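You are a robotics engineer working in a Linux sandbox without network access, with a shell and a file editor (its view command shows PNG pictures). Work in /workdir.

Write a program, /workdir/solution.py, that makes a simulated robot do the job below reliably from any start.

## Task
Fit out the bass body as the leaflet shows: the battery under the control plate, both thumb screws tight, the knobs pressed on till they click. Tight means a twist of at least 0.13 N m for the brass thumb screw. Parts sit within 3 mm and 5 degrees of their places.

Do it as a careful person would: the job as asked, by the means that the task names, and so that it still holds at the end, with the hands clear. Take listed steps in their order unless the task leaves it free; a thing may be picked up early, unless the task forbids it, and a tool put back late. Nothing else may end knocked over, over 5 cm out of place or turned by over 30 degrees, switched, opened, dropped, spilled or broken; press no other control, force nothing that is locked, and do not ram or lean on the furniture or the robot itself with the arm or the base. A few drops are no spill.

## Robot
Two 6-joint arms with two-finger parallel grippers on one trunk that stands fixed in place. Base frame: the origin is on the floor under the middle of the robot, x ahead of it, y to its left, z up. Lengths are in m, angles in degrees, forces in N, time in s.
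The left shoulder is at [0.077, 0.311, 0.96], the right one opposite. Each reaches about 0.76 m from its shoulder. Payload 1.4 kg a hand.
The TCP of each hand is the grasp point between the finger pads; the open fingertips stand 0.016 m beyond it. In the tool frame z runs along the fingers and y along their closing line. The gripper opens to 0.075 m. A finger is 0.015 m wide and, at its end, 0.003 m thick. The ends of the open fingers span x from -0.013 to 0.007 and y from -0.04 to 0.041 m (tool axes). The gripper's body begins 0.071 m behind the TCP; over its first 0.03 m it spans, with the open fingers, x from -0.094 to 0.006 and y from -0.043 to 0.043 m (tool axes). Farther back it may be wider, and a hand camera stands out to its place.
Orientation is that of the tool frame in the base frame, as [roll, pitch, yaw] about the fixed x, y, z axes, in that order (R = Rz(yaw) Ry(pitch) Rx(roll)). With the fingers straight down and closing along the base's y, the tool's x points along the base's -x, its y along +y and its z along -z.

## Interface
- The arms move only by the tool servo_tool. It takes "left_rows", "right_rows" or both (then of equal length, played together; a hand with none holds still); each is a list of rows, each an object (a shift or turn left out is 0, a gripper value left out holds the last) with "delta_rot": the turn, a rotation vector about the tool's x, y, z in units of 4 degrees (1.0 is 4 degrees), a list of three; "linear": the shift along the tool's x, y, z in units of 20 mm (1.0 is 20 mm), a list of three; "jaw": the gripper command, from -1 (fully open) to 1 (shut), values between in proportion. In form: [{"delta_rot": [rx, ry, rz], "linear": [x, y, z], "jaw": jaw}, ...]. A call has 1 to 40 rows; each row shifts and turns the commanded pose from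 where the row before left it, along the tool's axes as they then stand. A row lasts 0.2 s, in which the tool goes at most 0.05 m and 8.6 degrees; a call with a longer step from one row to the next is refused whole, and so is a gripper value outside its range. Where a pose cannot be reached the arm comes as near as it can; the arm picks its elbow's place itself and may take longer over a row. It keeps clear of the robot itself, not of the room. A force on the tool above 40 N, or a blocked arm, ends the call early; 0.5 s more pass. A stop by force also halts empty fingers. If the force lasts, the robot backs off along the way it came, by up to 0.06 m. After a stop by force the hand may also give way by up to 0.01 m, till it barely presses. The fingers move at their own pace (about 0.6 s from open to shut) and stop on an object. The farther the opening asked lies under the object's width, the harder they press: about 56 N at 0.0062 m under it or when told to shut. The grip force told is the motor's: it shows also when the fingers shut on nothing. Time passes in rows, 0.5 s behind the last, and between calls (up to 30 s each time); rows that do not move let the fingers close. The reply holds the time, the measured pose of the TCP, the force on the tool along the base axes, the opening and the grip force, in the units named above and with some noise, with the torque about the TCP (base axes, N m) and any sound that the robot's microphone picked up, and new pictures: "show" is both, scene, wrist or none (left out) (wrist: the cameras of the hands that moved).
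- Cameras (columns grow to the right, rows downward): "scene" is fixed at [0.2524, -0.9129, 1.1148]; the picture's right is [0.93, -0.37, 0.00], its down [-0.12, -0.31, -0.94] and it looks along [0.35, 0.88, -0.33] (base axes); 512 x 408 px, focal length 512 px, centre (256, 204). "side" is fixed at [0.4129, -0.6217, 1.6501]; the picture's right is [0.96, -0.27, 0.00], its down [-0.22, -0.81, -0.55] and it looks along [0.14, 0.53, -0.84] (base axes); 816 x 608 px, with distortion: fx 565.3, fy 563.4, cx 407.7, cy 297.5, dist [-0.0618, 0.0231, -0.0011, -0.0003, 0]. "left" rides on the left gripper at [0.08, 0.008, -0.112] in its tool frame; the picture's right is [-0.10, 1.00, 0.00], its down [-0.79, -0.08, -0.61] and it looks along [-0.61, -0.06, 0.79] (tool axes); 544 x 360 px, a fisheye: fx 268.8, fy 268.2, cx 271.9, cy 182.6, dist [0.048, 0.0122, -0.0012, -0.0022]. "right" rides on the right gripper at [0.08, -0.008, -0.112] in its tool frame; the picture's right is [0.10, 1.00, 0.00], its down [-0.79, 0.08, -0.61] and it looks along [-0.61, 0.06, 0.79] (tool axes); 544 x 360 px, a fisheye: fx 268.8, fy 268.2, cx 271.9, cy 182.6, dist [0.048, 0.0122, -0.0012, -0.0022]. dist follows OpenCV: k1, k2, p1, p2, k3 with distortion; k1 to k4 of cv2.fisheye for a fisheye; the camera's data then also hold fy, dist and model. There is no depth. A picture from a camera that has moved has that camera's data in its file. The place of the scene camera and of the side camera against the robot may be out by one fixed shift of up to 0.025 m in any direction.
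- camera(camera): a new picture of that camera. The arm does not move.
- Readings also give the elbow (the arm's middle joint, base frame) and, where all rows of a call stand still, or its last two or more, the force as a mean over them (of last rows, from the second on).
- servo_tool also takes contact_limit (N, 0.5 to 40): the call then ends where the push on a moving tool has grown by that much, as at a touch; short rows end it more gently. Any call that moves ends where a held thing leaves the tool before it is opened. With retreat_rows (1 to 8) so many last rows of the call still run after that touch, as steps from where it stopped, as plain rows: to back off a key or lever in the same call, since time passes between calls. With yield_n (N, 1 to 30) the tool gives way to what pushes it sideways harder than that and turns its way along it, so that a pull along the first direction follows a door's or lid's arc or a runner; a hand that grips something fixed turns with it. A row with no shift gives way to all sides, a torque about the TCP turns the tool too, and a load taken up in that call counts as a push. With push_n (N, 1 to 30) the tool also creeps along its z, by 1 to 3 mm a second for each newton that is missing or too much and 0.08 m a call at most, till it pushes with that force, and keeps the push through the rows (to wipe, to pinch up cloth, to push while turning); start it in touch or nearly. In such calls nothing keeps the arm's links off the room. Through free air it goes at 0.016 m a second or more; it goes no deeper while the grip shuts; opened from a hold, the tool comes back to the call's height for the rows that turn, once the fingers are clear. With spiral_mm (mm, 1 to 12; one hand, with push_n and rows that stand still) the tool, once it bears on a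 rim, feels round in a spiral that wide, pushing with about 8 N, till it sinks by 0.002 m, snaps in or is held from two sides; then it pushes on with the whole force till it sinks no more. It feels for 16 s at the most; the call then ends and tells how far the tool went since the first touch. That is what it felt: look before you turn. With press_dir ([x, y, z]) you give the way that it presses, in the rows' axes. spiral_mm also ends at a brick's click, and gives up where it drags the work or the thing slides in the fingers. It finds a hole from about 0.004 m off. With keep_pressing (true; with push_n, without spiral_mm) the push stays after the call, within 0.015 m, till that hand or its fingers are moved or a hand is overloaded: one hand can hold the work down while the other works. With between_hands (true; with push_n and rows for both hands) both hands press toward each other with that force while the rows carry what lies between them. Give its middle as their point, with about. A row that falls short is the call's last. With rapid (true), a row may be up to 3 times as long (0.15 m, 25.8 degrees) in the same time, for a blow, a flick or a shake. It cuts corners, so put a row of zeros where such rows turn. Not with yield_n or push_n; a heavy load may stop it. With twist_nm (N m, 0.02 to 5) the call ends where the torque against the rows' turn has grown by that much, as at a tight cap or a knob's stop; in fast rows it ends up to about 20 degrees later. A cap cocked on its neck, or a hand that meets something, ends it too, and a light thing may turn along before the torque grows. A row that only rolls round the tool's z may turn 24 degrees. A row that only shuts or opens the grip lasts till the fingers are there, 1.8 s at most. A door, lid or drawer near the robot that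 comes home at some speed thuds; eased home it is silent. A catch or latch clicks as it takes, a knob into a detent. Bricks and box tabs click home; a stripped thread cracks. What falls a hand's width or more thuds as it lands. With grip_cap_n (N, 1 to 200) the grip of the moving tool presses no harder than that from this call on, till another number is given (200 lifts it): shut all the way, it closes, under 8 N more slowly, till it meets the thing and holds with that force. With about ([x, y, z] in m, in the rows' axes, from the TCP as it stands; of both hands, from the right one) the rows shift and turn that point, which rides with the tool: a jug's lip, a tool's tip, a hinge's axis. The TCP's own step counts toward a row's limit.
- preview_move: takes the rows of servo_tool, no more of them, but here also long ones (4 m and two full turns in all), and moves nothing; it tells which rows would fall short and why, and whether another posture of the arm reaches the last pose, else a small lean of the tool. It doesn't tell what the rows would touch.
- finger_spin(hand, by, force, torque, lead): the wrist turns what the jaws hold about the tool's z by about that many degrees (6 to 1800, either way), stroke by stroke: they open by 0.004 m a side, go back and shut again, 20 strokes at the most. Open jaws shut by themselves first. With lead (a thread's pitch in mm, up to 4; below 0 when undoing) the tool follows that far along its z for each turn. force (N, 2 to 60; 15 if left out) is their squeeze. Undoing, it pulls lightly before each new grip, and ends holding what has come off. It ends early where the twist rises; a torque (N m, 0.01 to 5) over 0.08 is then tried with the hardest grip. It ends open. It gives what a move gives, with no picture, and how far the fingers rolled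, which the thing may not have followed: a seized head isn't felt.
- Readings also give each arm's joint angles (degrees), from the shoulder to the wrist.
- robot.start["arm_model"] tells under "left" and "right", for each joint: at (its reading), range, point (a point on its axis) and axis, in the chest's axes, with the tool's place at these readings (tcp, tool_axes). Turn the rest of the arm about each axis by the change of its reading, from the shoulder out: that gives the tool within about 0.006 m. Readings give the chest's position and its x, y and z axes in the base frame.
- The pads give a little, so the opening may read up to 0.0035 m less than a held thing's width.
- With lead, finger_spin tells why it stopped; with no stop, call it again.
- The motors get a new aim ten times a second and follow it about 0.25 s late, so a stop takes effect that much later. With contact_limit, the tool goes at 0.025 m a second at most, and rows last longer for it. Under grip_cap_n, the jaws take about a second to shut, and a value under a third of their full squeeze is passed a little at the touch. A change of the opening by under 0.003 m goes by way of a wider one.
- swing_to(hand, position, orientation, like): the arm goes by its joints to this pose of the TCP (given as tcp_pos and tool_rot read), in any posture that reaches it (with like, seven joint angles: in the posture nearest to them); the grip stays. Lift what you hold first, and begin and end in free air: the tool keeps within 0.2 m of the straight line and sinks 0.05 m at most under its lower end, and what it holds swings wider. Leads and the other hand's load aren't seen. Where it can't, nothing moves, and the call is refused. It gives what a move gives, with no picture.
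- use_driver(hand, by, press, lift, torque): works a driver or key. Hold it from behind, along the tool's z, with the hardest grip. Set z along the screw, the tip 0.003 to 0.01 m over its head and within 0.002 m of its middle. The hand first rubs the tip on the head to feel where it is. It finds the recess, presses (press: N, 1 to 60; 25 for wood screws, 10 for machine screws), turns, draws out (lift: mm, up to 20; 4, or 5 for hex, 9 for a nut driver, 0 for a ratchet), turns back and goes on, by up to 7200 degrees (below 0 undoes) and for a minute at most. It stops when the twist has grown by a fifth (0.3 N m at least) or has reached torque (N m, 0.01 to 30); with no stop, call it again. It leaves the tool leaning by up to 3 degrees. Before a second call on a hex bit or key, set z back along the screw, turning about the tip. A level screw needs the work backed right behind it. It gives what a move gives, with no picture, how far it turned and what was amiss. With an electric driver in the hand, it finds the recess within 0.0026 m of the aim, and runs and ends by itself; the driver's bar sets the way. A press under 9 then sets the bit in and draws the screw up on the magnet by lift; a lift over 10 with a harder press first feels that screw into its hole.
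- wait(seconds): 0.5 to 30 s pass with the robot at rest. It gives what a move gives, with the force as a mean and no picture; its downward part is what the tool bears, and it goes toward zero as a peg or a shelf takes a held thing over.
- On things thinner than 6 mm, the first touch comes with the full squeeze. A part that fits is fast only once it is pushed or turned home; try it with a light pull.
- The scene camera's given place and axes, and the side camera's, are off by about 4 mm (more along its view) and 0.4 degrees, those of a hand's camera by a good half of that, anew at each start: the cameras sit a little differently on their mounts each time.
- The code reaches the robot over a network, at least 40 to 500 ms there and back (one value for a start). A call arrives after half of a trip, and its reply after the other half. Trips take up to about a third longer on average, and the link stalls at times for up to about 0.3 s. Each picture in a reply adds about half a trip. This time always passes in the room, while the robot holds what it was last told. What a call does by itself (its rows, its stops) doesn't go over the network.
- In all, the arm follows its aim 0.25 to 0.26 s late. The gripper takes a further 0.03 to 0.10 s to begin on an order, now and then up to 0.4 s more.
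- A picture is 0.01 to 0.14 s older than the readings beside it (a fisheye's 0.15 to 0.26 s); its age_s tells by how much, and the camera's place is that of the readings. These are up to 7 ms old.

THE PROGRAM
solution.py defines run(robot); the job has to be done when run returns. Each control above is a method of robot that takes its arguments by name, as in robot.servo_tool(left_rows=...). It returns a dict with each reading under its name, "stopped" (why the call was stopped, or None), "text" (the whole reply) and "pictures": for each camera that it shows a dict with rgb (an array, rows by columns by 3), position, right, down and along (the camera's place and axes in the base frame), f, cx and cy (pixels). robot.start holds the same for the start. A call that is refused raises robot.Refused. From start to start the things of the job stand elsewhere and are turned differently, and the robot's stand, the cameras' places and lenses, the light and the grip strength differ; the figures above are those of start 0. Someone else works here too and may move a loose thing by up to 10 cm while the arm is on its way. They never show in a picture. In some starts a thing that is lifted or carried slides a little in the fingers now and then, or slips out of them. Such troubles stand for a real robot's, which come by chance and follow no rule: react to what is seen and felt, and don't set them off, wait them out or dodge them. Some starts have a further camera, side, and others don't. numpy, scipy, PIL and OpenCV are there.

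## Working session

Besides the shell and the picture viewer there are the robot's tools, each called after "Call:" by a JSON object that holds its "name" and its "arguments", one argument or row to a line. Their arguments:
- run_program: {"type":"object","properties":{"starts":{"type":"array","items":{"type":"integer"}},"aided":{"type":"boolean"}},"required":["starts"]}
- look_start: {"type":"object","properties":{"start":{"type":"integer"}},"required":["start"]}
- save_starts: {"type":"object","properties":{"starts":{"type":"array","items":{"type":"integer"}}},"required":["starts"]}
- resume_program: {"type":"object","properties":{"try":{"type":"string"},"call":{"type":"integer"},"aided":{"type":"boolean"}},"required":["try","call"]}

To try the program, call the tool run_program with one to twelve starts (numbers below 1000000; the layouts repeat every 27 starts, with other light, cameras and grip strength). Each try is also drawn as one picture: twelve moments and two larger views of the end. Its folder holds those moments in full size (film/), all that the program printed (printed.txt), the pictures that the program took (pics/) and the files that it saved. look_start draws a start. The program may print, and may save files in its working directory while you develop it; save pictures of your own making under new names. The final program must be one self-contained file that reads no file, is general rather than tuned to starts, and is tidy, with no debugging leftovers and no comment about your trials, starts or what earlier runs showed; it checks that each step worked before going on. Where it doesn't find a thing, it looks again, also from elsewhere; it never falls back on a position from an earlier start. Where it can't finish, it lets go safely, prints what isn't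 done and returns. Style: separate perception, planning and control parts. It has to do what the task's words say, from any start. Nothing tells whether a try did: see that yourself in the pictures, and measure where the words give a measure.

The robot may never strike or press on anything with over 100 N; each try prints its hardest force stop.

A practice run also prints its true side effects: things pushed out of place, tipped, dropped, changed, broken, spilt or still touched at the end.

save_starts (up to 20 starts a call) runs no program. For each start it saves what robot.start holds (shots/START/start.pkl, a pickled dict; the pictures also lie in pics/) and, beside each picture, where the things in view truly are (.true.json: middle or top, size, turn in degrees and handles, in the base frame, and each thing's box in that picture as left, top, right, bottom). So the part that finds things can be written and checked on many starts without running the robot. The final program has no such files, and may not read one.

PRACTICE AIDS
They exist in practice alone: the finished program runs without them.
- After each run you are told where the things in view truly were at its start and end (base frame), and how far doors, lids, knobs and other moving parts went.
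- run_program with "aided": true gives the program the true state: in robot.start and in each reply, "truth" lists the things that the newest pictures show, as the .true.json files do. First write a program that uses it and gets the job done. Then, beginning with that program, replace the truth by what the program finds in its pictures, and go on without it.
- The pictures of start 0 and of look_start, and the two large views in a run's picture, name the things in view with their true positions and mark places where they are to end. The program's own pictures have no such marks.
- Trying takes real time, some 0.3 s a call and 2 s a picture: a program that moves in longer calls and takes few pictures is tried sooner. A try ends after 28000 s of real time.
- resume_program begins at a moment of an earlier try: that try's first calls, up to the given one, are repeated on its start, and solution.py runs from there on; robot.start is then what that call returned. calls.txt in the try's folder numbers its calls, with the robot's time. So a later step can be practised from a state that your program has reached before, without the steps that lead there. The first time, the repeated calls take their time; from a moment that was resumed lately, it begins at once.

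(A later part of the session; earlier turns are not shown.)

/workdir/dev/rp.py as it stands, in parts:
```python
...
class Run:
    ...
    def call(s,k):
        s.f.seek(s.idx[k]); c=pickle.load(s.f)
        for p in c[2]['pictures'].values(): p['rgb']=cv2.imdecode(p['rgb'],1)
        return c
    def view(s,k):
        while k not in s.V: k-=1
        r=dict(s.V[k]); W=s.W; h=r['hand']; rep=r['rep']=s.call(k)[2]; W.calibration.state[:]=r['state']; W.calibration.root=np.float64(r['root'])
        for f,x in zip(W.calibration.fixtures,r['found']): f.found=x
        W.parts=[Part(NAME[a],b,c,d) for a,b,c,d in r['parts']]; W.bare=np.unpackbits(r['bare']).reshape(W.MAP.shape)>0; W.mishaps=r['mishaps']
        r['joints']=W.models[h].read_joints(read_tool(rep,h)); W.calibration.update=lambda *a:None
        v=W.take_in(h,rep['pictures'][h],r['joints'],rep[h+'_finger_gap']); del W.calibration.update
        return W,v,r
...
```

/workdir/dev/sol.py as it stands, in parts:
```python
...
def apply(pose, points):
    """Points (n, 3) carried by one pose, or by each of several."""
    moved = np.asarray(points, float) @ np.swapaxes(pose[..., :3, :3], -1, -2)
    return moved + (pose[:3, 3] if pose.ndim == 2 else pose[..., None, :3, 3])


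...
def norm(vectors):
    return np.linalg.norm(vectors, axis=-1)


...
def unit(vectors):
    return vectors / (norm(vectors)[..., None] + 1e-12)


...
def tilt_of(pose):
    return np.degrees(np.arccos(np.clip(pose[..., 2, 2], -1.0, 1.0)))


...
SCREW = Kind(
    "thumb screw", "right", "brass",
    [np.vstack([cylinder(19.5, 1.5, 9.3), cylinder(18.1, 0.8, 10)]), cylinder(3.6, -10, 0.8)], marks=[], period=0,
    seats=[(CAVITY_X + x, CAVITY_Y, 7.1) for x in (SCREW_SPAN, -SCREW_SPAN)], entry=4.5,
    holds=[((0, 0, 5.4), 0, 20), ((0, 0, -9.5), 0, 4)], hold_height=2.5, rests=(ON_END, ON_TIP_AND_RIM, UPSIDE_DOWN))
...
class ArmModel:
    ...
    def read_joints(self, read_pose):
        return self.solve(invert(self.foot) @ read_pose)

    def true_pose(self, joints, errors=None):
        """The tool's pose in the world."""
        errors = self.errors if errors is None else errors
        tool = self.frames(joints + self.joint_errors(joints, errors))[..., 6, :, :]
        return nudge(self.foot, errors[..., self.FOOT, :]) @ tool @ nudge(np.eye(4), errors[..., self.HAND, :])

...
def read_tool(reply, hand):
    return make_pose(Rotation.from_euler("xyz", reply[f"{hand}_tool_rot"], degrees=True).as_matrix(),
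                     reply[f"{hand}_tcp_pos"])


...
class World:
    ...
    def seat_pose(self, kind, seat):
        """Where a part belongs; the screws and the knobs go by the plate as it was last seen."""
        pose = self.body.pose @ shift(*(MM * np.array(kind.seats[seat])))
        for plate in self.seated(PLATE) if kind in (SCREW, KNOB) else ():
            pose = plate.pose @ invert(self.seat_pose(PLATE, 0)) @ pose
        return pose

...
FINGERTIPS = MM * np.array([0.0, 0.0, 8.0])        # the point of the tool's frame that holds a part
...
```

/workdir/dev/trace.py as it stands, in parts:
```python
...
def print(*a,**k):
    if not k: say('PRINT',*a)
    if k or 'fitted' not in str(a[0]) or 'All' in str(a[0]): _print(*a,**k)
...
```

```bash
cd /workdir/dev && cat > st.py <<'E'
from rp import *
np.set_printoptions(suppress=True,precision=1,linewidth=200)
for a in sys.argv[2:]:
    s,lo,hi=map(int,a.split(':')); R=Run(sys.argv[1],s); print('--',s)
    for l in open(R.d+'trace.txt'):
        if (' stroke ' in l or 'left the tool' in l and 'PRINT' in l) and lo<=int(l.split()[0])<=hi:
            k=int(l.split()[0]); W,v,r=R.view(k); h=r['hand']; m=W.models[h]; out=[]
            for j in (k-1,k):
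                rep=R.call(j)[2]; T=m.true_pose(m.read_joints(read_tool(rep,h))); c=min((W.seat_pose(SCREW,i)[:3,3] for i in (0,1)),key=lambda c:norm(c-T[:3,3]))
                d=apply(T,FINGERTIPS)-c; y=T[:3,1]; x=unit(np.cross(y,Z)); F=np.array(rep[h+'_wrist_force'])
                out+=['%5.1f %4.1f z%4.1f'%(d@x*1e3,d@y*1e3,d[2]*1e3),'F%3d%3d%3d'%(F@x,F@y,F[2]),'g%.1f'%(rep[h+'_finger_gap']*1e3),'T%.2f |'%rep[h+'_wrist_torque'][2]]
            print(k,'t%d'%(180-tilt_of(T)),*out)
E
python st.py 015 0:1060:1150 9:505:540 15:790:830 7:800:970
```

```text
-- 0
1060 t30   0.7 -0.8 z 8.7 F  0 -3  1 g19.1 T0.00 |   1.9  1.0 z 7.3 F -2-13  1 g19.1 T0.09 |
1069 t30   0.9 -0.7 z 7.0 F  2-13  0 g18.6 T0.05 |   1.4  1.1 z 5.2 F -3-12  0 g18.6 T0.11 |
1083 t30   0.7 -0.6 z 8.6 F  0  3 -1 g18.6 T0.00 |   2.0  1.2 z 8.0 F -2-11  0 g18.6 T-0.01 |
1097 t29   0.6 -0.3 z 8.4 F  0 -3  0 g18.6 T-0.03 |  -1.5  1.0 z 7.1 F -3-15  0 g18.7 T0.33 |
1111 t29   0.3 -0.4 z 4.2 F  0 -1  0 g18.7 T0.07 |  -2.6  0.8 z 3.6 F -2 -9  3 g18.7 T0.05 |
1120 t29   0.4 -0.4 z 5.0 F  0 -5  0 g18.7 T0.00 |  -1.9 -0.2 z 3.2 F -6-12 13 g18.6 T0.09 |
1134 t29  -1.2  0.7 z 5.7 F  0  0  1 g18.5 T0.04 |  -5.6 -0.4 z 4.8 F -1 -6  1 g18.5 T0.26 |
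1148 t33  -0.8  0.2 z 4.6 F  0  0  0 g18.5 T0.03 |  17.2  3.5 z10.1 F -6 -1  1 g0.0 T-0.01 |
-- 9
512 t0   0.1 -0.9 z 4.5 F  0  1  0 g18.9 T0.00 |   0.2  0.9 z 3.7 F  1 -4  2 g18.9 T0.09 |
521 t0   0.1 -0.6 z 5.9 F  1  1  0 g18.7 T0.02 |   1.9  1.5 z 5.7 F -1  6  2 g18.7 T0.02 |
530 t0   0.4 -1.0 z 6.5 F  0  0  0 g18.7 T0.03 |   1.1  1.7 z 6.3 F  0  3  2 g18.8 T0.24 |
539 t4  -0.6 -0.6 z 5.9 F  0  0  0 g18.9 T0.04 |  18.5 -1.4 z 5.1 F  4  0 -1 g0.0 T-0.07 |
-- 15
803 t0  -0.3  0.4 z 6.8 F  0  1  0 g18.7 T0.04 |  -0.0 -0.0 z 6.9 F  0  5  1 g18.8 T0.29 |
812 t0   1.5  0.7 z 4.6 F  0 -1  0 g18.9 T-0.01 |   2.3 -0.2 z 4.3 F  0  5  4 g18.8 T0.22 |
821 t3   0.4  1.1 z 3.8 F -2 -1  0 g18.7 T0.00 |  15.3 -4.4 z 3.6 F  6 -2  1 g0.1 T-0.10 |
-- 7
812 t6   0.1  0.7 z 8.0 F  0  0  0 g19.8 T0.01 |  -0.4  2.6 z 7.9 F  2 -8  0 g19.8 T0.05 |
826 t6  -0.4  0.4 z 3.6 F  0 -3  0 g19.8 T0.04 |   1.7  3.8 z 4.5 F -3 10  0 g19.8 T0.00 |
840 t5  -0.4 -1.6 z 9.4 F  0 -2  0 g19.1 T-0.02 |   1.6  1.6 z 9.2 F  0 -6  2 g19.1 T0.04 |
854 t6   0.5  0.3 z 5.4 F  0 -3  0 g19.5 T0.01 |   1.5  2.0 z 4.6 F  0 -4  0 g19.2 T0.06 |
863 t6   0.1  0.5 z 3.3 F  0  0  0 g19.3 T-0.03 |   0.5  2.4 z 4.1 F -2 12  1 g19.4 T0.05 |
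877 t6   0.1 -0.3 z 6.5 F  0  0  0 g19.2 T0.03 |   0.9  1.9 z 6.3 F  1 -2  1 g19.2 T0.02 |
886 t6   0.2  0.3 z 4.5 F  0  2  0 g18.7 T0.03 |  -0.2  2.1 z 5.0 F  0  4  2 g18.7 T0.01 |
895 t6   0.4 -0.4 z 7.2 F  0  2  0 g19.6 T0.01 |   0.8  2.6 z 7.9 F -2 12  1 g19.2 T0.09 |
904 t6   0.5  0.9 z 4.0 F  0  0  0 g19.5 T-0.01 |  -0.6  3.3 z 4.5 F -2 10  1 g19.3 T0.06 |
918 t5  -1.4 -0.9 z 9.2 F  1  5  0 g18.7 T0.01 |  -0.6  0.9 z 9.1 F  1 -9  2 g18.7 T0.02 |
927 t6  -0.4 -0.1 z 5.4 F  0  2  0 g18.6 T-0.02 |  -0.4  1.9 z 5.8 F -2  9  1 g18.6 T0.03 |
936 t6  -0.3 -1.6 z 7.7 F  0 -1  0 g18.8 T-0.02 |  -0.7  0.4 z 7.2 F  1 -3  2 g18.8 T0.07 |
945 t5   0.2 -0.1 z 7.5 F  0  2  0 g18.4 T0.01 |  -0.4  1.8 z 7.1 F  2 -8  2 g18.4 T0.09 |
954 t6   0.1 -0.7 z 5.1 F  0  0  0 g18.8 T-0.02 |   0.7  1.3 z 4.4 F  1 -3  1 g18.8 T0.06 |
963 t6   0.0  0.1 z 8.2 F  0  2  0 g19.2 T0.01 |   0.4  3.1 z 7.9 F  0  3  1 g19.3 T0.03 |
```

```bash
cd /workdir && wc -l src/*.py dev/*.py && cat src/00_head.py src/60_control.py
```

```text
    17 src/00_head.py
    84 src/10_geometry.py
    67 src/15_shapes.py
    78 src/17_parts.py
   104 src/20_arm_model.py
   154 src/30_vision.py
   209 src/35_calibration.py
   241 src/40_parts_seen.py
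   180 src/45_world.py
   277 src/50_planning.py
   132 src/60_control.py
   151 src/65_skills.py
   154 src/70_job.py
    10 dev/a1.py
    15 dev/a2.py
    81 dev/ba.py
    21 dev/blk.py
    55 dev/cam0.py
    30 dev/col.py
    18 dev/crops.py
    17 dev/drift.py
    46 dev/e1.py
    25 dev/e2.py
    27 dev/ebase.py
     9 dev/ev.py
    38 dev/fing.py
    19 dev/fitconst.py
    48 dev/fitkin.py
    43 dev/fk2.py
    29 dev/geo.py
    25 dev/hold1.py
   115 dev/kin0.py
    16 dev/lag.py
    29 dev/lg.py
    60 dev/meas.py
    12 dev/mkviews.py
    59 dev/p1.py
   103 dev/p2.py
    12 dev/pk.py
    16 dev/pk2.py
    21 dev/rec.py
     2 dev/right.py
    49 dev/rp.py
    76 dev/sfm.py
  1848 dev/sol.py
    16 dev/solve7.py
    12 dev/st.py
     7 dev/t0.py
    30 dev/tcal.py
    19 dev/tdet.py
    28 dev/tdet2.py
    34 dev/tplan.py
    80 dev/trace.py
  5048 total
"""Fits out the bass body: saddles, pickups, thumb rest, battery, control plate, thumb screws, knobs.

The file has these parts: geometry, the shapes of the things, the arm's model, perception, planning,
control, and the job itself.  Lengths are in metres and angles in degrees, except in twists, which
turn in radians.  A pose is a 4 x 4 matrix.  The arms' readings are too coarse for the
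work, so the hand cameras calibrate them against the body and the two trays; "world" is the base frame
after that correction.
"""
import contextlib
import itertools
from dataclasses import dataclass, field

import cv2
import numpy as np
from scipy.spatial import ConvexHull
from scipy.spatial.transform import Rotation



# ======================================================================================================
# Control: moving an arm
# ======================================================================================================

class Setback(Exception):
    """A step didn't work out; it can be tried anew."""


def eased(count):
    """Shares of a way, one for each row, that start and end gently."""
    return 0.5 - 0.5 * np.cos(np.pi * np.arange(1, count + 1) / count)[:, None]


def rows_between(first, second):
    """The rows that take the commanded pose from one pose to another."""
    distance, degrees = gap_between(first, second)
    shares = np.linspace(0, 1, 2 + int(max(distance / 0.048, degrees / 8.3)))
    poses = nudge(first, shares[:, None] * twist_between(first, second))
    return [{"linear": (step[:3, 3] / 0.02).tolist(),
             "delta_rot": (Rotation.from_matrix(step[:3, :3]).as_rotvec(degrees=True) / 4).tolist()}
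            for step in invert(poses[:-1]) @ poses[1:]]


class Arm:
    """Moves one arm's tool to poses in the world.

    The soft joints come to rest off their aim, so the aim is kept beyond the goal by a twist, the trim."""

    def __init__(self, robot, world, hand):
        self.robot, self.world, self.hand, self.model = robot, world, hand, world.models[hand]
        self.joints, self.travelled, self.sounds = np.zeros(6), np.zeros(6), []
        self.part = self.hold = None        # the part between the fingers, and its pose in the tool's frame
        self.note(robot.start)
        self.take_aim()

    @property
    def pose(self):
        return self.model.true_pose(self.joints)

    @property
    def gap(self):
        return self.reply[f"{self.hand}_finger_gap"]

    @property
    def load(self):
        return Part(self.part.kind, self.hold).pieces if self.part else []

    def note(self, reply):
        joints = self.model.read_joints(read_tool(reply, self.hand))
        self.travelled = self.travelled + np.abs(joints - self.joints)
        self.reply, self.joints = reply, joints
        self.sounds.append(str(reply.get("heard")))

    def take_aim(self):
        """Makes the commanded pose, which the robot doesn't report, the present one."""
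        self.aim, self.trim = self.joints, np.zeros(6)
        if "commanded pose is now the measured one" not in self.reply["text"]:
            with contextlib.suppress(self.robot.Refused):
                self.note(self.robot.swing_to(hand=self.hand, position=self.reply[f"{self.hand}_tcp_pos"],
                                              orientation=self.reply[f"{self.hand}_tool_rot"]))

    def play(self, aims, gap=None, **options):
        """Commands these joint readings, one to a row."""
        poses = self.model.read_pose(np.vstack([self.aim, aims]))
        rows = [row for pair in zip(poses, poses[1:]) for row in rows_between(*pair)]
        if gap is not None:
            rows[0]["jaw"] = float(1 - 2 * min(gap / FULL_GAP, 1))
        for first in range(0, len(rows), 40):
            self.note(self.robot.servo_tool(**{f"{self.hand}_rows": rows[first:first + 40]}, **options))
            stopped = self.reply["stopped"]
            if stopped or "out of reach" in self.reply["text"]:
                self.take_aim()
                self.world.doubt_body()
                raise Setback(stopped or "the arm fell short of a pose")
        self.aim = aims[-1]

    def line(self, start, goal, speed):
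        """The aims along a straight line from an aim to a pose."""
        origin = self.model.true_pose(start)
        twist = twist_between(origin, goal)
        count = int(1.5 + max(norm(twist[:3]) / (0.2 * speed), norm(twist[3:]) / 0.07))
        return self.model.joints_for(nudge(origin, eased(count) * twist))

    def swing(self, start, goal):
        """The aims between two aims, with all joints turning evenly."""
        poses = self.model.read_pose(np.linspace(start, goal, 11))
        distance, degrees = 10 * np.max([gap_between(*pair) for pair in zip(poses, poses[1:])], 0)
        return start + eased(int(1.5 + max(distance / 0.028, degrees / 4.8, 18 * np.sqrt(distance)))) * (goal - start)

    def travel(self, goal, gap=None):
        """Goes up, across over all obstacles, and down to a pose."""
        over_start, over_goal = Planner(self.world).route(self.hand, self.pose, goal, self.load)
        up = self.line(self.aim, over_start, 0.08)
        across = self.swing(up[-1], self.model.joints_for(over_goal))
        self.play(np.vstack([up, across, self.line(across[-1], goal, 0.06)]), gap)
        self.trim = np.clip(0.7 * twist_between(self.pose, goal), -0.01, 0.01)

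    def move(self, goal, speed=0.04):
        """Goes straight to a pose, and returns the twist that is still missing."""
        self.play(self.line(self.aim, nudge(goal, self.trim), speed))
        return twist_between(self.pose, goal)

    def follow(self, poses):
        self.play(self.model.joints_for(shift(*self.trim[:3]) @ poses))

    def descend(self, goal, height, tolerance, rounds=2):
        """Comes down to a pose from a height over it, and returns the twist that is still missing.  It goes by steps
        and trims the aim after each, since the joints' friction then keeps its sign."""
        for again in range(rounds):
            if again:
                self.move(raised(goal, height + 6 * MM))
            for share in (0.7, 0.42, 0.2, 0.0):
                missing = self.move(raised(goal, share * height))
                if missing[2] < -8 * MM:
                    break
                if share:
                    self.trim = np.clip(self.trim + 0.7 * missing, -0.015, 0.015)
            missing = twist_between(self.pose, goal)
            if norm(missing[:2]) < tolerance and abs(missing[2]) < 1.5 * MM:
                break
        return missing

    def stay(self, gap=None, **options):
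        self.play(np.tile(self.aim, (2, 1)), gap, **options)

    def look(self):
        self.stay(show="wrist")
        self.world.calibration.note_travel(self.hand, self.travelled)
        self.travelled = np.zeros(6)
        return self.world.take_in(self.hand, self.reply["pictures"][self.hand], self.joints, self.gap, self.load)
```

```bash
cd /workdir && cat src/65_skills.py
```

```text
# ======================================================================================================
# Control: handling the parts
# ======================================================================================================

class Worker(Arm):
    """An arm with the skills that the job needs.  Each raises a Setback if it finds that it hasn't worked."""

    GENTLE_GRIP, LIGHT_GRIP, FIRM_GRIP, FULL_GRIP = 6, 16, 38, 200        # N
    TIGHT = 0.15        # N m on a thumb screw

    def park(self):
        side = np.sign(self.model.foot[1, 3])
        place = hand_pose((0.3, 0.5 * side, 0.93), 40 * side, 10)
        if gap_between(self.pose, place)[0] > 0.04:
            self.travel(place)

    def look_at(self, point, distance, roll=0.0, tilt=-15.0):
        """A view of a point, or None if the camera can't get there."""
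        tool = Planner(self.world).viewpoint(self.hand, np.array(point), distance, roll, tilt)
        if tool is None:
            return None
        with self.heading_for(tool):
            self.travel(tool, FULL_GAP)
        return self.look()

    @contextlib.contextmanager
    def heading_for(self, tool):
        """Lets later plans shun a tool pose if something goes wrong on the way to it or at it."""
        try:
            yield
        except Setback:
            self.world.mishaps.append(tool)
            raise

    def pick(self, part, transfer):
        gap = Planner(self.world, part).opening(self.hand, part.pose @ transfer.grasp, transfer.width)
        with self.heading_for(part.pose @ transfer.grasp):
            self.travel(raised(part.pose @ transfer.grasp, APPROACH), gap)
            if not self.world.confirm(part, self.look()):
                raise Setback("it is no longer where it was")
            missing = self.descend(part.pose @ transfer.grasp, APPROACH, 2 * MM, rounds=3)
            if norm(missing[:3]) > 5 * MM:
                raise Setback("the fingers didn't get down beside it")
            self.stay(0.0, grip_cap_n=self.GENTLE_GRIP)
            planned = invert(transfer.grasp)
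            hold = nudge(planned, twist_between(planned, invert(self.pose) @ part.pose) * (1, 0, 1, 0, 1, 0))
            if transfer.pinch:
                self.move(raised(self.pose, APPROACH))
            self.stay(0.0, grip_cap_n=self.FULL_GRIP)
            if self.gap < 1.2 * MM or not (transfer.pinch or -4.5 * MM < self.gap - transfer.width < 1.5 * MM):
                self.stay(gap)
                raise Setback("the fingers didn't shut on it")
        self.world.parts.remove(part)
        self.part, self.hold = part, hold

    def check_grip(self):
        if self.gap < 1.2 * MM:
            raise Setback("it has slipped out of the fingers")

    def release(self):
        """Opens the fingers and draws them up from the part, which then belongs to the world again."""
        part, part.pose = self.part, self.pose @ self.hold
        self.move(self.pose)
        self.stay(Planner(self.world).opening(self.hand, raised(self.pose, 2 * MM), self.gap + 1.5 * MM))
        self.part = None
        self.world.parts.append(part)
        self.move(raised(self.pose, APPROACH + 5 * MM))

    def set_down(self, place):
        part, goal = self.part, place @ invert(self.hold)
        with self.heading_for(goal):
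            self.travel(raised(goal, APPROACH))
        self.check_grip()
        self.descend(raised(goal, 4 * MM), APPROACH - 4 * MM, 3 * MM, rounds=1)
        self.move(raised(goal, -3 * MM), speed=0.02)
        self.release()
        part.pose = make_pose(place[:3, :3], (*part.pose[:2, 3], place[2, 3]))

    def sight_hold(self, expected):
        """Measures the held part's pose in the fingers."""
        view, tool = self.look(), self.pose
        self.check_grip()
        self.world.sight_plate(view)
        self.hold = invert(tool) @ fit_part(self.part.kind, tool @ expected, [view], leeway_in_hand(tool))

    def insert(self, transfer):
        """Lowers the held part into its seat, trying ever farther round the middle until it goes in."""
        part, kind, expected, pecks = self.part, self.part.kind, self.hold, Pecks(self.part.kind)
        in_seat = invert(self.world.seat_pose(kind, transfer.seat)) @ transfer.target
        clear = (kind.entry + 3.5) * MM
        hover = max(clear + 0.016, BODY_TOP + 0.015 - apply(transfer.target, kind.corners)[:, 2].min())
        with self.heading_for(transfer.target @ transfer.grasp):
            self.travel(raised(transfer.target @ invert(self.hold), hover))
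            for offset in pecks.offsets():
                self.sight_hold(expected)
                goal = shift(*offset) @ self.world.seat_pose(kind, transfer.seat) @ in_seat @ invert(self.hold)
                self.descend(raised(goal, clear), hover - clear, 0.9 * MM)
                self.move(raised(goal, -7 * MM), speed=0.016)
                if pecks.went_in(offset, self.pose[2, 3] - goal[2, 3]):
                    break
                self.move(raised(goal, hover + 4 * MM))
            else:
                raise Setback("it doesn't go into its seat")
        self.press_home(goal, until_click=kind is KNOB)
        self.release()
        if not self.world.confirm_seat(part, transfer.seat, self.look()):
            raise Setback("it doesn't sit in its seat")
        if kind is SCREW:
            self.tighten(part)
        part.seat = transfer.seat

    def press_home(self, goal, until_click):
        """Presses by aiming below the seat; the soft joints turn that into a few newtons for each centimetre."""
        first = len(self.sounds) - 1
        for depth in (0.012, 0.02, 0.03, 0.04):
            self.move(raised(goal, -depth), speed=0.02)
            if not until_click or "snap" in " ".join(self.sounds[first:]):
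                return
        raise Setback("it doesn't click")

    def tighten(self, screw):
        """Runs a thumb screw down stroke by stroke, until two strokes on end feel it tight.  The pads then slip on its
        head, which limits the twist.  The strokes before tell what the joints' friction adds to the reading."""
        stroke = Planner(self.world, screw).stroke(self.hand, screw.pose[:3, 3] + 7 * MM * Z)
        if stroke is None:
            raise Setback("the hand can't turn it")
        self.travel(raised(stroke[0], STROKE_LIFT), SCREW_GAP)
        self.world.doubt_body()
        twists = []
        for turned in range(0, 3600, STROKE_STEP * (len(stroke) - 1)):
            self.grip_head(stroke[0], self.LIGHT_GRIP if turned < 1700 else self.FIRM_GRIP)
            self.follow(raised(stroke, -3 * MM))
            twists.append(self.reply[f"{self.hand}_wrist_torque"][2])
            self.stay(SCREW_GAP)
            self.move(raised(stroke[-1], STROKE_LIFT + 4 * MM))
            if len(twists) > 4 and min(twists[-2:]) > np.median(twists[:-2]) + self.TIGHT:
                return
            self.follow(raised(stroke[::-1], STROKE_LIFT + 4 * MM))
        raise Setback("it doesn't come tight")

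    def grip_head(self, tool, grip):
        for _ in range(3):
            self.descend(tool, STROKE_LIFT, 2.5 * MM)
            self.stay(0.0, grip_cap_n=grip)
            if abs(self.gap - 0.019) < 3 * MM:
                return
            self.stay(SCREW_GAP)
            self.move(raised(tool, STROKE_LIFT + 4 * MM))
        raise Setback("the fingers don't find its head")
```

```bash
cd /workdir && cat src/70_job.py
```

```text
# ======================================================================================================
# The job
# ======================================================================================================

class Job:
    # For the left hand: the point looked at, the camera's distance, and the hand's roll and tilt.
    SURVEY = [((0.45, 0.0), 0.33, 0, 0), ((0.42, 0.0), 0.25, -50, 0), ((0.5, 0.15), 0.25, 40, 20),
              ((0.5, 0.3), 0.33, 0, -15), ((0.35, 0.3), 0.26, 60, -20), ((0.6, 0.3), 0.25, -30, 25),
              ((0.4, 0.45), 0.28, -40, -15)]
    NEEDS = {PLATE: BATTERY, SCREW: PLATE, KNOB: PLATE}
    SETBACKS_ALLOWED = 9

    def __init__(self, robot):
        self.world = World(robot.start)
        self.workers = {hand: Worker(robot, self.world, hand) for hand in HANDS}
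        self.last_seen = {}

    def worker(self, hand):
        """A hand's worker, with the other arm out of its way."""
        for other in self.workers.values():
            if other.hand != hand:
                other.park()
        return self.workers[hand]

    def nearest_hand(self, point):
        return min(HANDS, key=lambda hand: self.world.models[hand].span(point))

    def scan(self, hand, point, distance, roll, tilt, side):
        """Looks at a point of the table and notes the parts about it."""
        try:
            view = self.worker(hand).look_at((*point, TABLE + 0.02), distance, roll, tilt)
        except Setback as setback:
            print(f"a look was left out: {setback}")
            return
        if view and self.world.trays[hand].found:
            self.world.notice([view], side)

    def survey(self, hand):
        """Finds the body and the hand's tray, calibrates the arm against them, and notes the parts."""
        sign = 1 if hand == "left" else -1
        for offset in ((0, 0), (0.07, -0.07), (-0.07, 0.07)):
            for point, distance, roll, tilt in self.SURVEY:
                self.scan(hand, np.add(point, offset) * (1, sign), distance, sign * roll, tilt, hand)
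            if self.world.trays[hand].found:
                return True
        return False

    def search(self, kind):
        """Looks over the table, from where such a part was last seen outward, until one turns up."""
        origin = self.last_seen.get(kind, self.world.trays[kind.side].pose)[:3, 3]
        points = self.world.table_part(np.array([(x, y, 0) for x in (-0.24, -0.05, 0.14) for y in np.arange(-0.48, 0.5, 0.16)]))
        points = [origin] + sorted(points, key=lambda point: norm(point - origin))
        for roll, side in ((30, kind.side), (-50, None), (70, None)):
            for point in points:
                if self.world.loose(kind):
                    return
                if side in (None, self.nearest_hand(point)):
                    self.scan(self.nearest_hand(point), point[:2], 0.26 if side else 0.2, roll, -15, side)

    def inspect(self, part):
        """Looks at a part closely from two sides, and returns it as it is found."""
        point, kind = part.pose[:3, 3], part.kind
        self.last_seen[kind] = part.pose
        worker = self.worker(self.nearest_hand(point))
        worker.take_aim()
        turn_about = 25 * np.sin(2.0 * len(self.world.mishaps))
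        views = [view for roll, tilt in ((-25, -15), (20, 25))
                 if (view := worker.look_at(point, 0.175 + 0.5 * kind.radius, roll + turn_about, tilt))]
        self.world.parts.remove(part)
        side = kind.side if worker.hand == kind.side and point[2] < BODY_TOP else None
        for first in range(len(views)):
            self.world.notice(views[first:] + views[:first], side, [part])
        for found in self.world.loose(kind):
            if norm(found.pose[:3, 3] - point) < kind.radius + 0.01:
                if kind is not PLATE:
                    found.pose, _ = better_fit(kind, found.pose, views, leeway(1, 0.5, 0.5, 2), leeway(2, 3, 9, 3))
                return found
        raise Setback("it isn't where it was seen")

    def bring_home(self, part):
        """Brings a part to the next seat of its kind, setting it down on the way where it needs another grasp."""
        seat = self.world.free_seats(part.kind)[0]
        for _ in range(6):
            planner = Planner(self.world, part)
            transfer = planner.transfer(part, seat) or planner.pinch(part, self.nearest_hand(part.pose[:3, 3]))
            if not transfer:
                part.score -= 1
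                raise Setback("no grasp brings it to its seat")
            worker = self.worker(transfer.hand)
            self.last_seen[part.kind] = part.pose
            worker.pick(part, transfer)
            if transfer.seat is not None:
                return worker.insert(transfer)
            worker.set_down(transfer.target)
            if transfer.pinch or part.kind is SCREW:
                part = self.inspect(part)
        raise Setback("it needs too many grasps")

    def let_go(self):
        """After a setback: sets down what a hand still holds, and frees the fingers."""
        for worker in self.workers.values():
            if worker.part and worker.gap < 1.2 * MM:
                self.last_seen[worker.part.kind], worker.part = worker.pose, None
            for _ in range(3):
                if worker.part:
                    place = Planner(self.world).place_for(worker.hand, worker.part, invert(worker.hold), worker.gap + PICK_SPARE)
                    with contextlib.suppress(Setback):
                        worker.set_down(worker.part.pose if place is None else place)

    def fit_one(self, kind):
        """Takes the farthest of the likeliest parts, which suits the farthest seat, and fits it."""
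        likeliest = sorted(self.world.loose(kind), key=lambda part: -part.score)[:len(self.world.free_seats(kind))]
        model = self.world.models[kind.side]
        part = max(likeliest, key=lambda part: model.span(part.pose[:3, 3]) + tilt_of(part.pose) / 300 + min(part.score, 0))
        self.bring_home(self.inspect(part))

    def fit_all(self, kind):
        setbacks = 0
        while self.world.free_seats(kind) and setbacks < self.SETBACKS_ALLOWED:
            self.search(kind)
            if not self.world.loose(kind):
                print(f"{kind.name}: none is to be found")
                return
            try:
                self.fit_one(kind)
                print(f"{kind.name}: fitted")
            except Setback as setback:
                print(f"{kind.name}: {setback}")
                setbacks += 1
                self.let_go()

    def run(self):
        if not all(self.survey(hand) for hand in HANDS[::-1]):
            print("NOT DONE: the body or a tray wasn't found, so nothing is fitted")
            return
        for kind in KINDS:
            if kind not in self.NEEDS or not self.world.free_seats(self.NEEDS[kind]):
                self.fit_all(kind)
        missing = [f"{len(seats)} x {kind.name}" for kind in KINDS if (seats := self.world.free_seats(kind))]
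        print("NOT DONE: " + ", ".join(missing) if missing else "All parts are fitted.")


def run(robot):
    job = Job(robot)
    try:
        job.run()
    except robot.Refused as refusal:
        print(f"NOT DONE: the robot refused a move: {refusal}")
        job.let_go()
    for worker in job.workers.values():
        with contextlib.suppress(Setback):
            worker.park()
```

```bash
cd /workdir && cat src/50_planning.py
```

```text
# ======================================================================================================
# Planning
# ======================================================================================================

FINGERTIPS = MM * np.array([0.0, 0.0, 8.0])        # the point of the tool's frame that holds a part
PICK_SPARE, RELEASE_SPARE = 0.009, 0.006           # how much wider than the part the fingers must be able to open
APPROACH = 0.025                                   # from how high the fingers come straight down
SCREW_GAP, STROKE_LIFT, STROKE_STEP = 0.034, 0.014, 7


def hand_pose(point, heading, tilt):
    """The tool with its fingertips at a point, the fingers leaning from straight down toward a heading."""
    return shift(*point) @ turn(Z, heading) @ turn(Y, -tilt) @ FINGERS_DOWN @ shift(*-FINGERTIPS)


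def raised(pose, height):
    return shift(z=height) @ pose


def turned_by(tool, part, degrees):
    """The tool's poses when it is turned about a part's z."""
    return part @ turn(Z, degrees) @ invert(part) @ tool


def outline_points(loops, spacing):
    return np.vstack([np.vstack([loop, trace(loop, spacing, 1)[:, :3]]) for loop in loops])


def combinations(*ranges):
    return (grid.ravel() for grid in np.meshgrid(*ranges))


def lowest(costs):
    return np.unravel_index(np.argmin(costs), costs.shape)


class Hand:
    """Points on the outside of the gripper, its camera and the wrist, in the tool's frame."""
    BACK = MM * np.array([(7.5, 22, -51), (7.5, 6.5, -13), (7.5, 2.5, 13), (5, 2.5, 16), (-7, 2.5, 16),
                          (-22, 3, -7), (-50, 6, -48), (-87, 10, -63)])
    FINGERS = np.vstack(both_fingers(outline_points([BACK, BACK * (1, 0, 1)], 0.009), 0))
    HOUSING = outline_points([oblong(108, 96, z, -44) for z in (-68, -105)] + [oblong(70, 12, -122, 45)]
                             + [oblong(28, 48, -114, 86), oblong(40, 48, -137, 97)]
                             + [oblong(72, 72, z, -44) for z in (-150, -200, -250)], 0.02)
    POINTS = np.vstack([FINGERS, HOUSING])
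    TIPS = np.flatnonzero(POINTS[:, 2] > -0.005)
    SPREAD = np.outer(np.repeat([0.5, -0.5, 0], [len(FINGERS) // 2] * 2 + [len(HOUSING)]), Y)

    @classmethod
    def points(cls, gaps):
        return cls.POINTS + np.multiply.outer(gaps, cls.SPREAD)


class Grasps:
    """The ways to hold a kind of part, each with a width and a cost.  poses[way, twin] is the tool's pose in the
    part's frame; the twins of one way are alike by the part's symmetry.  A screw's shank is held from its end."""

    def __init__(self, kind):
        table = [(shift(*(MM * np.array(point))) @ turn(Z, heading + side) @ turn(Y, face)
                  @ hand_pose((kind.hold_height + higher) * MM * Z, 0, tilt),
                  width * MM, 0.15 * higher ** 2 + norm(np.array(point[:2])) / 15 + abs(tilt) / 60 + bool(face))
                 for point, heading, width in kind.holds for side in range(0, kind.period or 180, 180)
                 for face in range(0, 360 if kind.rests else 1, 90) for higher in (0, 2, 4)
                 for tilt in range(-42, 55, 6)]
        if kind is SCREW:
            table = [(pose, width, cost) for pose, width, cost in table if width > 0.01 or pose[2, 2] > 0.6]
        poses, self.widths, self.costs = (np.array(column) for column in zip(*table))
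        self.poses = turn(Z, np.arange(0, 360, kind.period or 10)) @ poses[:, None]


GRASPS = {kind: Grasps(kind) for kind in KINDS}


@dataclass
class Transfer:
    """One hand takes a part by a grasp and brings it to a target pose: a seat, or a place to take it anew.
    In a pinch the part may turn as the fingers shut, and so be narrower than width."""
    hand: str
    grasp: np.ndarray
    width: float
    target: np.ndarray
    seat: int = None
    pinch: bool = False


class Pecks:
    """Where to try next to lower a part into its seat, and whether it has gone in.

    The height at which it comes to stand is known only to a few millimetres, but differences are exact.  So a try that
    leaves doubt is followed by others farther out, and is repeated once one of those has stood clearly higher."""

    def __init__(self, kind):
        self.entry, self.count, self.tries = kind.entry * MM, 14 if kind in (SCREW, KNOB) else 9, []

    def is_low(self, height):
        highest = max(height for height, _ in self.tries)
        return height < np.clip(highest - 0.6 * self.entry, 0.35 * self.entry, 0.8 * self.entry)

    def went_in(self, offset, height):
        self.tries.append((height, offset))
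        return self.is_low(height)

    def offsets(self):
        for number in range(self.count):
            yield apply(turn(Z, 137.5 * number), X) * 0.9 * MM * np.sqrt(max(number - 1, 0))
            height, offset = min(self.tries, key=lambda tried: tried[0])
            if self.is_low(height):
                yield offset


class Planner:
    """Chooses poses and routes for the hands among all that is known, but for one part."""

    REGRASP_COST, FAIR_COST, LEAST_CLEARANCE = 2.5, 5.0, 1.4 * MM

    def __init__(self, world, without=None):
        self.world = world
        self.heights = world.heights([part for part in world.parts if part is not without])
        self.tight, self.wide = cv2.dilate(self.heights, disc(1)), cv2.dilate(self.heights, disc(4))

    def clearance(self, points, heights):
        return (points[..., 2] - World.MAP.look_up(heights, points)).min(-1)

    def strain(self, hand, tools, gaps):
        """What each tool pose costs for being near a joint's end, an obstacle or a pose at which something went
        wrong; infinite where it can't be had."""
        model = self.world.models[hand]
        margins = np.minimum(*(model.margin(model.rough_joints(raised(tools, height))) + allowance
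                               for height, allowance in ((0, 0), (APPROACH, 3))))
        costs = np.where(margins > 2, 3 * np.maximum(1 - margins / 20, 0) ** 2, np.inf)
        able = np.isfinite(costs)
        points = apply(tools[able], Hand.points(np.broadcast_to(gaps, able.shape)[able]))
        costs[able] += np.where(self.clearance(points, self.tight) < self.LEAST_CLEARANCE, np.inf,
                                self.clearance(points, self.wide) < self.LEAST_CLEARANCE)
        for pose in self.world.mishaps:
            offsets = norm((tools - pose).swapaxes(-1, -2))
            costs += 2 * np.exp(-norm(offsets / (0.5, 0.5, 0.5, 0.06)) ** 2)
        return costs

    def opening(self, hand, tool, width):
        """A generous gap for the fingers around a part, as far as there is room."""
        gaps = np.minimum(width + np.array([0.024, 0.018, 0.013, PICK_SPARE, RELEASE_SPARE]), FULL_GAP)
        costs = self.strain(hand, np.tile(tool, (len(gaps), 1, 1)), gaps) + (0, 0.2, 0.6, 1.5, 3)
        return gaps[np.argmin(costs) if np.isfinite(costs.min()) else -1]

    def grasp_costs(self, kind, pose, spare):
        """For a part at a pose: the strain of each grasp, by hand, way and twin."""
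        grasps = GRASPS[kind]
        return np.array([self.strain(hand, pose @ grasps.poses, grasps.widths[:, None] + spare) for hand in HANDS])

    def free_spots(self, kind):
        """Roomy points of bare, level ground at several distances from each arm and between the arms, and a map of
        the room there is at each cell."""
        on_body = np.abs(self.heights - BODY_TOP) < MM
        near = self.world.work_area()
        level = cv2.morphologyEx(self.heights, cv2.MORPH_GRADIENT, disc(1)) < MM
        room = World.MAP.cell * cv2.distanceTransform(np.uint8(level & (self.world.bare & near | on_body)), cv2.DIST_L2, 5)
        merit = np.minimum(room, kind.radius + 0.035) - (room < 0.018)
        spans = [model.span(World.MAP.xy) for model in self.world.models.values()]
        merits = [merit - on_body - 0.7 * np.abs(span - wanted) - 0.02 * np.abs(World.MAP.xy[..., 1])
                  for span in spans for wanted in (0.3, 0.38, 0.46, 0.54, 0.6)]
        merits += [merit - 0.1 * sum(np.abs(span - wanted) for span in spans) for wanted in (0.4, 0.55)]
        cells = sorted({lowest(-merit) for merit in merits})
        return [np.r_[World.MAP.xy[cell], self.heights[cell]] for cell in cells], room

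    def resting_places(self, kind, rests, step=20, whole_turn=False):
        spots, room = self.free_spots(kind)
        footprint = np.vstack([kind.corners * share for share in (0.3, 0.65, 1.0)])
        poses = [shift(*spot) @ pose for spot in spots for rest in rests 
                 for pose in kind.resting(rest, step, whole_turn)]
        return [pose for pose in poses if World.MAP.look_up(room, apply(pose, footprint)).min() > 0.008]

    def transfer(self, part, seat):
        """The first transfer of the cheapest chain that brings a part to a seat, or None if there is no chain."""
        kind, grasps, targets = part.kind, GRASPS[part.kind], [self.world.seat_pose(part.kind, seat)]
        take = self.grasp_costs(kind, part.pose, PICK_SPARE)
        put = [2 * self.grasp_costs(kind, targets[0], RELEASE_SPARE).min(2)]
        if not np.isfinite(take.min() + put[0].min()):
            return None
        for rests, good_enough in (((), 0.7), ((UPRIGHT,), 12), (kind.rests, np.inf)):
            for place in self.resting_places(kind, rests):
                risk = 2 * (kind is SCREW and tilt_of(place) < 1) + (place[2, 3] > BODY_TOP)
                targets.append(place)
                put.append(self.grasp_costs(kind, place, PICK_SPARE).min(2) + risk)
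            onward = self.chain_costs(np.array(put), grasps.costs)
            totals = take + onward.min(0)[..., None]
            self.cost = totals.min()
            if totals.min() < onward[0].min() + self.REGRASP_COST + good_enough:
                hand, way, twin = lowest(totals)
                best = np.argmin(onward[:, hand, way])
                end_twin = np.argmin(self.grasp_costs(kind, targets[best], RELEASE_SPARE)[hand, way])
                target = targets[best] @ grasps.poses[way, end_twin] @ invert(grasps.poses[way, twin])
                return Transfer(HANDS[hand], grasps.poses[way, twin], grasps.widths[way], target, None if best else seat)
        return None

    def chain_costs(self, put, holding):
        """By target, hand and way: what it costs to put a part there and to bring it on to the first target."""
        onward = put + holding
        onward[1:] = np.inf
        for _ in range(4):
            again = self.REGRASP_COST + (put + onward.min(0)).min((1, 2), keepdims=True)
            onward[1:] = (put + holding + again)[1:]
        return onward

    def pinch(self, part, hand):
        """For a part that no grasp suits: a transfer to a handier place with the fingers askew, or None."""
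        model, middle, top = self.world.models[hand], part.pieces[0].mean(0), part.pieces[0][:, 2].max()
        count, random, size = 80000, np.random.default_rng(len(self.world.mishaps)), part.kind.radius + 0.008
        headings, tilts, rolls = random.uniform((-90, -40, -45), (90, 70, 45), (count, 3)).T
        tools = hand_pose(middle, model.bearing(middle) + headings, tilts) @ turn(Z, rolls)
        tools[:, :3, 3] += random.uniform((-size, -size, 0), (size, size, top - middle[2] + 0.003), (count, 3))
        tools = tools[model.margin(model.rough_joints(tools)) > 2]

        def depth(gap):
            points = apply(invert(part.pose) @ tools, Hand.points(gap)[Hand.TIPS])
            return np.minimum(points - part.kind.pieces[0].min(0), part.kind.pieces[0].max(0) - points).min(-1).max(-1)

        tools = tools[depth(0.0) > 3 * MM][:4000]
        gaps = np.arange(0.032, FULL_GAP, 0.007)
        costs = np.array([np.where(depth(gap) < -3.5 * MM, self.strain(hand, tools, gap), np.inf) for gap in gaps])
        costs += 0.03 / depth(0.0) + 6 * np.abs(tools[:, 2, 1]) + 30 * gaps[:, None]
        for _ in range(5 * np.isfinite(costs).any()):
            gap, best = lowest(costs)
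            grasp = invert(part.pose) @ tools[best]
            place = self.place_for(hand, part, grasp, gaps[gap])
            if place is not None and np.isfinite(costs[gap, best]):
                return Transfer(hand, grasp, gaps[gap] - PICK_SPARE, place, pinch=True)
            costs[:, best] = np.inf
        return None

    def place_for(self, hand, part, grasp, gap):
        """Where a hand can set down a part that it holds by a grasp, in the way that it lay before; or None."""
        rest = max((UPRIGHT, *part.kind.rests), key=lambda rest: rest[2] @ part.pose[2])
        places = np.reshape(self.resting_places(part.kind, [rest], 10, whole_turn=True), (-1, 4, 4))
        costs = self.strain(hand, places @ grasp, gap) + 3 * (places[:, 2, 3] > BODY_TOP)
        costs += 8 * np.abs(self.world.models[hand].span(places[:, :3, 3]) - 0.42)
        return places[np.argmin(costs)] if np.isfinite(costs).any() else None

    def stroke(self, hand, point):
        """The tool's poses through as long a clockwise stroke about an upright screw as the arm can make."""
        headings, strokes = self.world.models[hand].bearing(point) + np.arange(105, -106, -STROKE_STEP), []
        for tilt in range(-12, 55, 6):
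            poses = hand_pose(point, headings, tilt)
            able = np.all([self.strain(hand, raised(poses, lift), SCREW_GAP) < 3 for lift in (0, STROKE_LIFT)], 0)
            runs = [list(run) for can, run in itertools.groupby(range(len(poses)), able.__getitem__) if can]
            strokes += [(STROKE_STEP * len(run) - 2 * abs(tilt), poses[run]) for run in runs if len(run) > 3]
        return max(strokes, key=lambda stroke: stroke[0], default=(0, None))[1]

    def viewpoint(self, hand, point, distance, roll=0.0, tilt=-15.0):
        """A tool pose from which the camera has a point in the open upper half of its picture."""
        spot = self.world.mounts[hand][:3, 3] + distance * unit(np.array([-0.3, 0, 1])) - FINGERTIPS
        rolls, tilts = combinations(np.arange(-105, 106, 15), np.arange(-45, 66, 5))
        tools = hand_pose(point, self.world.models[hand].bearing(point) + rolls, tilts) @ shift(*-spot)
        costs = self.strain(hand, tools, FULL_GAP) + np.abs(rolls - roll) / 60 + np.abs(tilts - tilt) / 15
        costs += 100 * (self.clearance(apply(tools, Hand.points(FULL_GAP)), self.wide) < 0.02)
        return tools[np.argmin(costs)] if costs.min() < 100 else None

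    def lifted(self, hand, pose, height):
        """A tool pose raised to a height, and leaning outward or inward as far as the joints need for that."""
        model, pose = self.world.models[hand], raised(pose, max(0.0, height - pose[2, 3]))
        axis = unit(np.cross(pose[:3, 3] - model.foot[:3, 3], Z))
        leans = np.array(sorted(range(-30, 41), key=abs))
        poses = nudge(pose, np.outer(np.radians(leans), np.r_[0, 0, 0, axis]))
        return poses[np.argmax(np.minimum(model.margin(model.rough_joints(poses)), 4))]

    def route(self, hand, start, goal, load=()):
        """The two poses, over the start and over the goal, between which the joints can swing evenly."""
        model, points = self.world.models[hand], np.vstack([Hand.points(FULL_GAP), Hand.points(0.0), *load])
        heights = np.maximum(cv2.dilate(self.wide, disc(5)), TABLE + 0.028)
        for floor in np.arange(TABLE, 1.0, 0.01):
            ends = np.array([self.lifted(hand, pose, floor) for pose in (start, goal)])
            swing = model.true_pose(np.linspace(*model.joints_for(ends), 30))
            if self.clearance(apply(swing, points), heights).min() > 0.022:
                break
        return ends
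```

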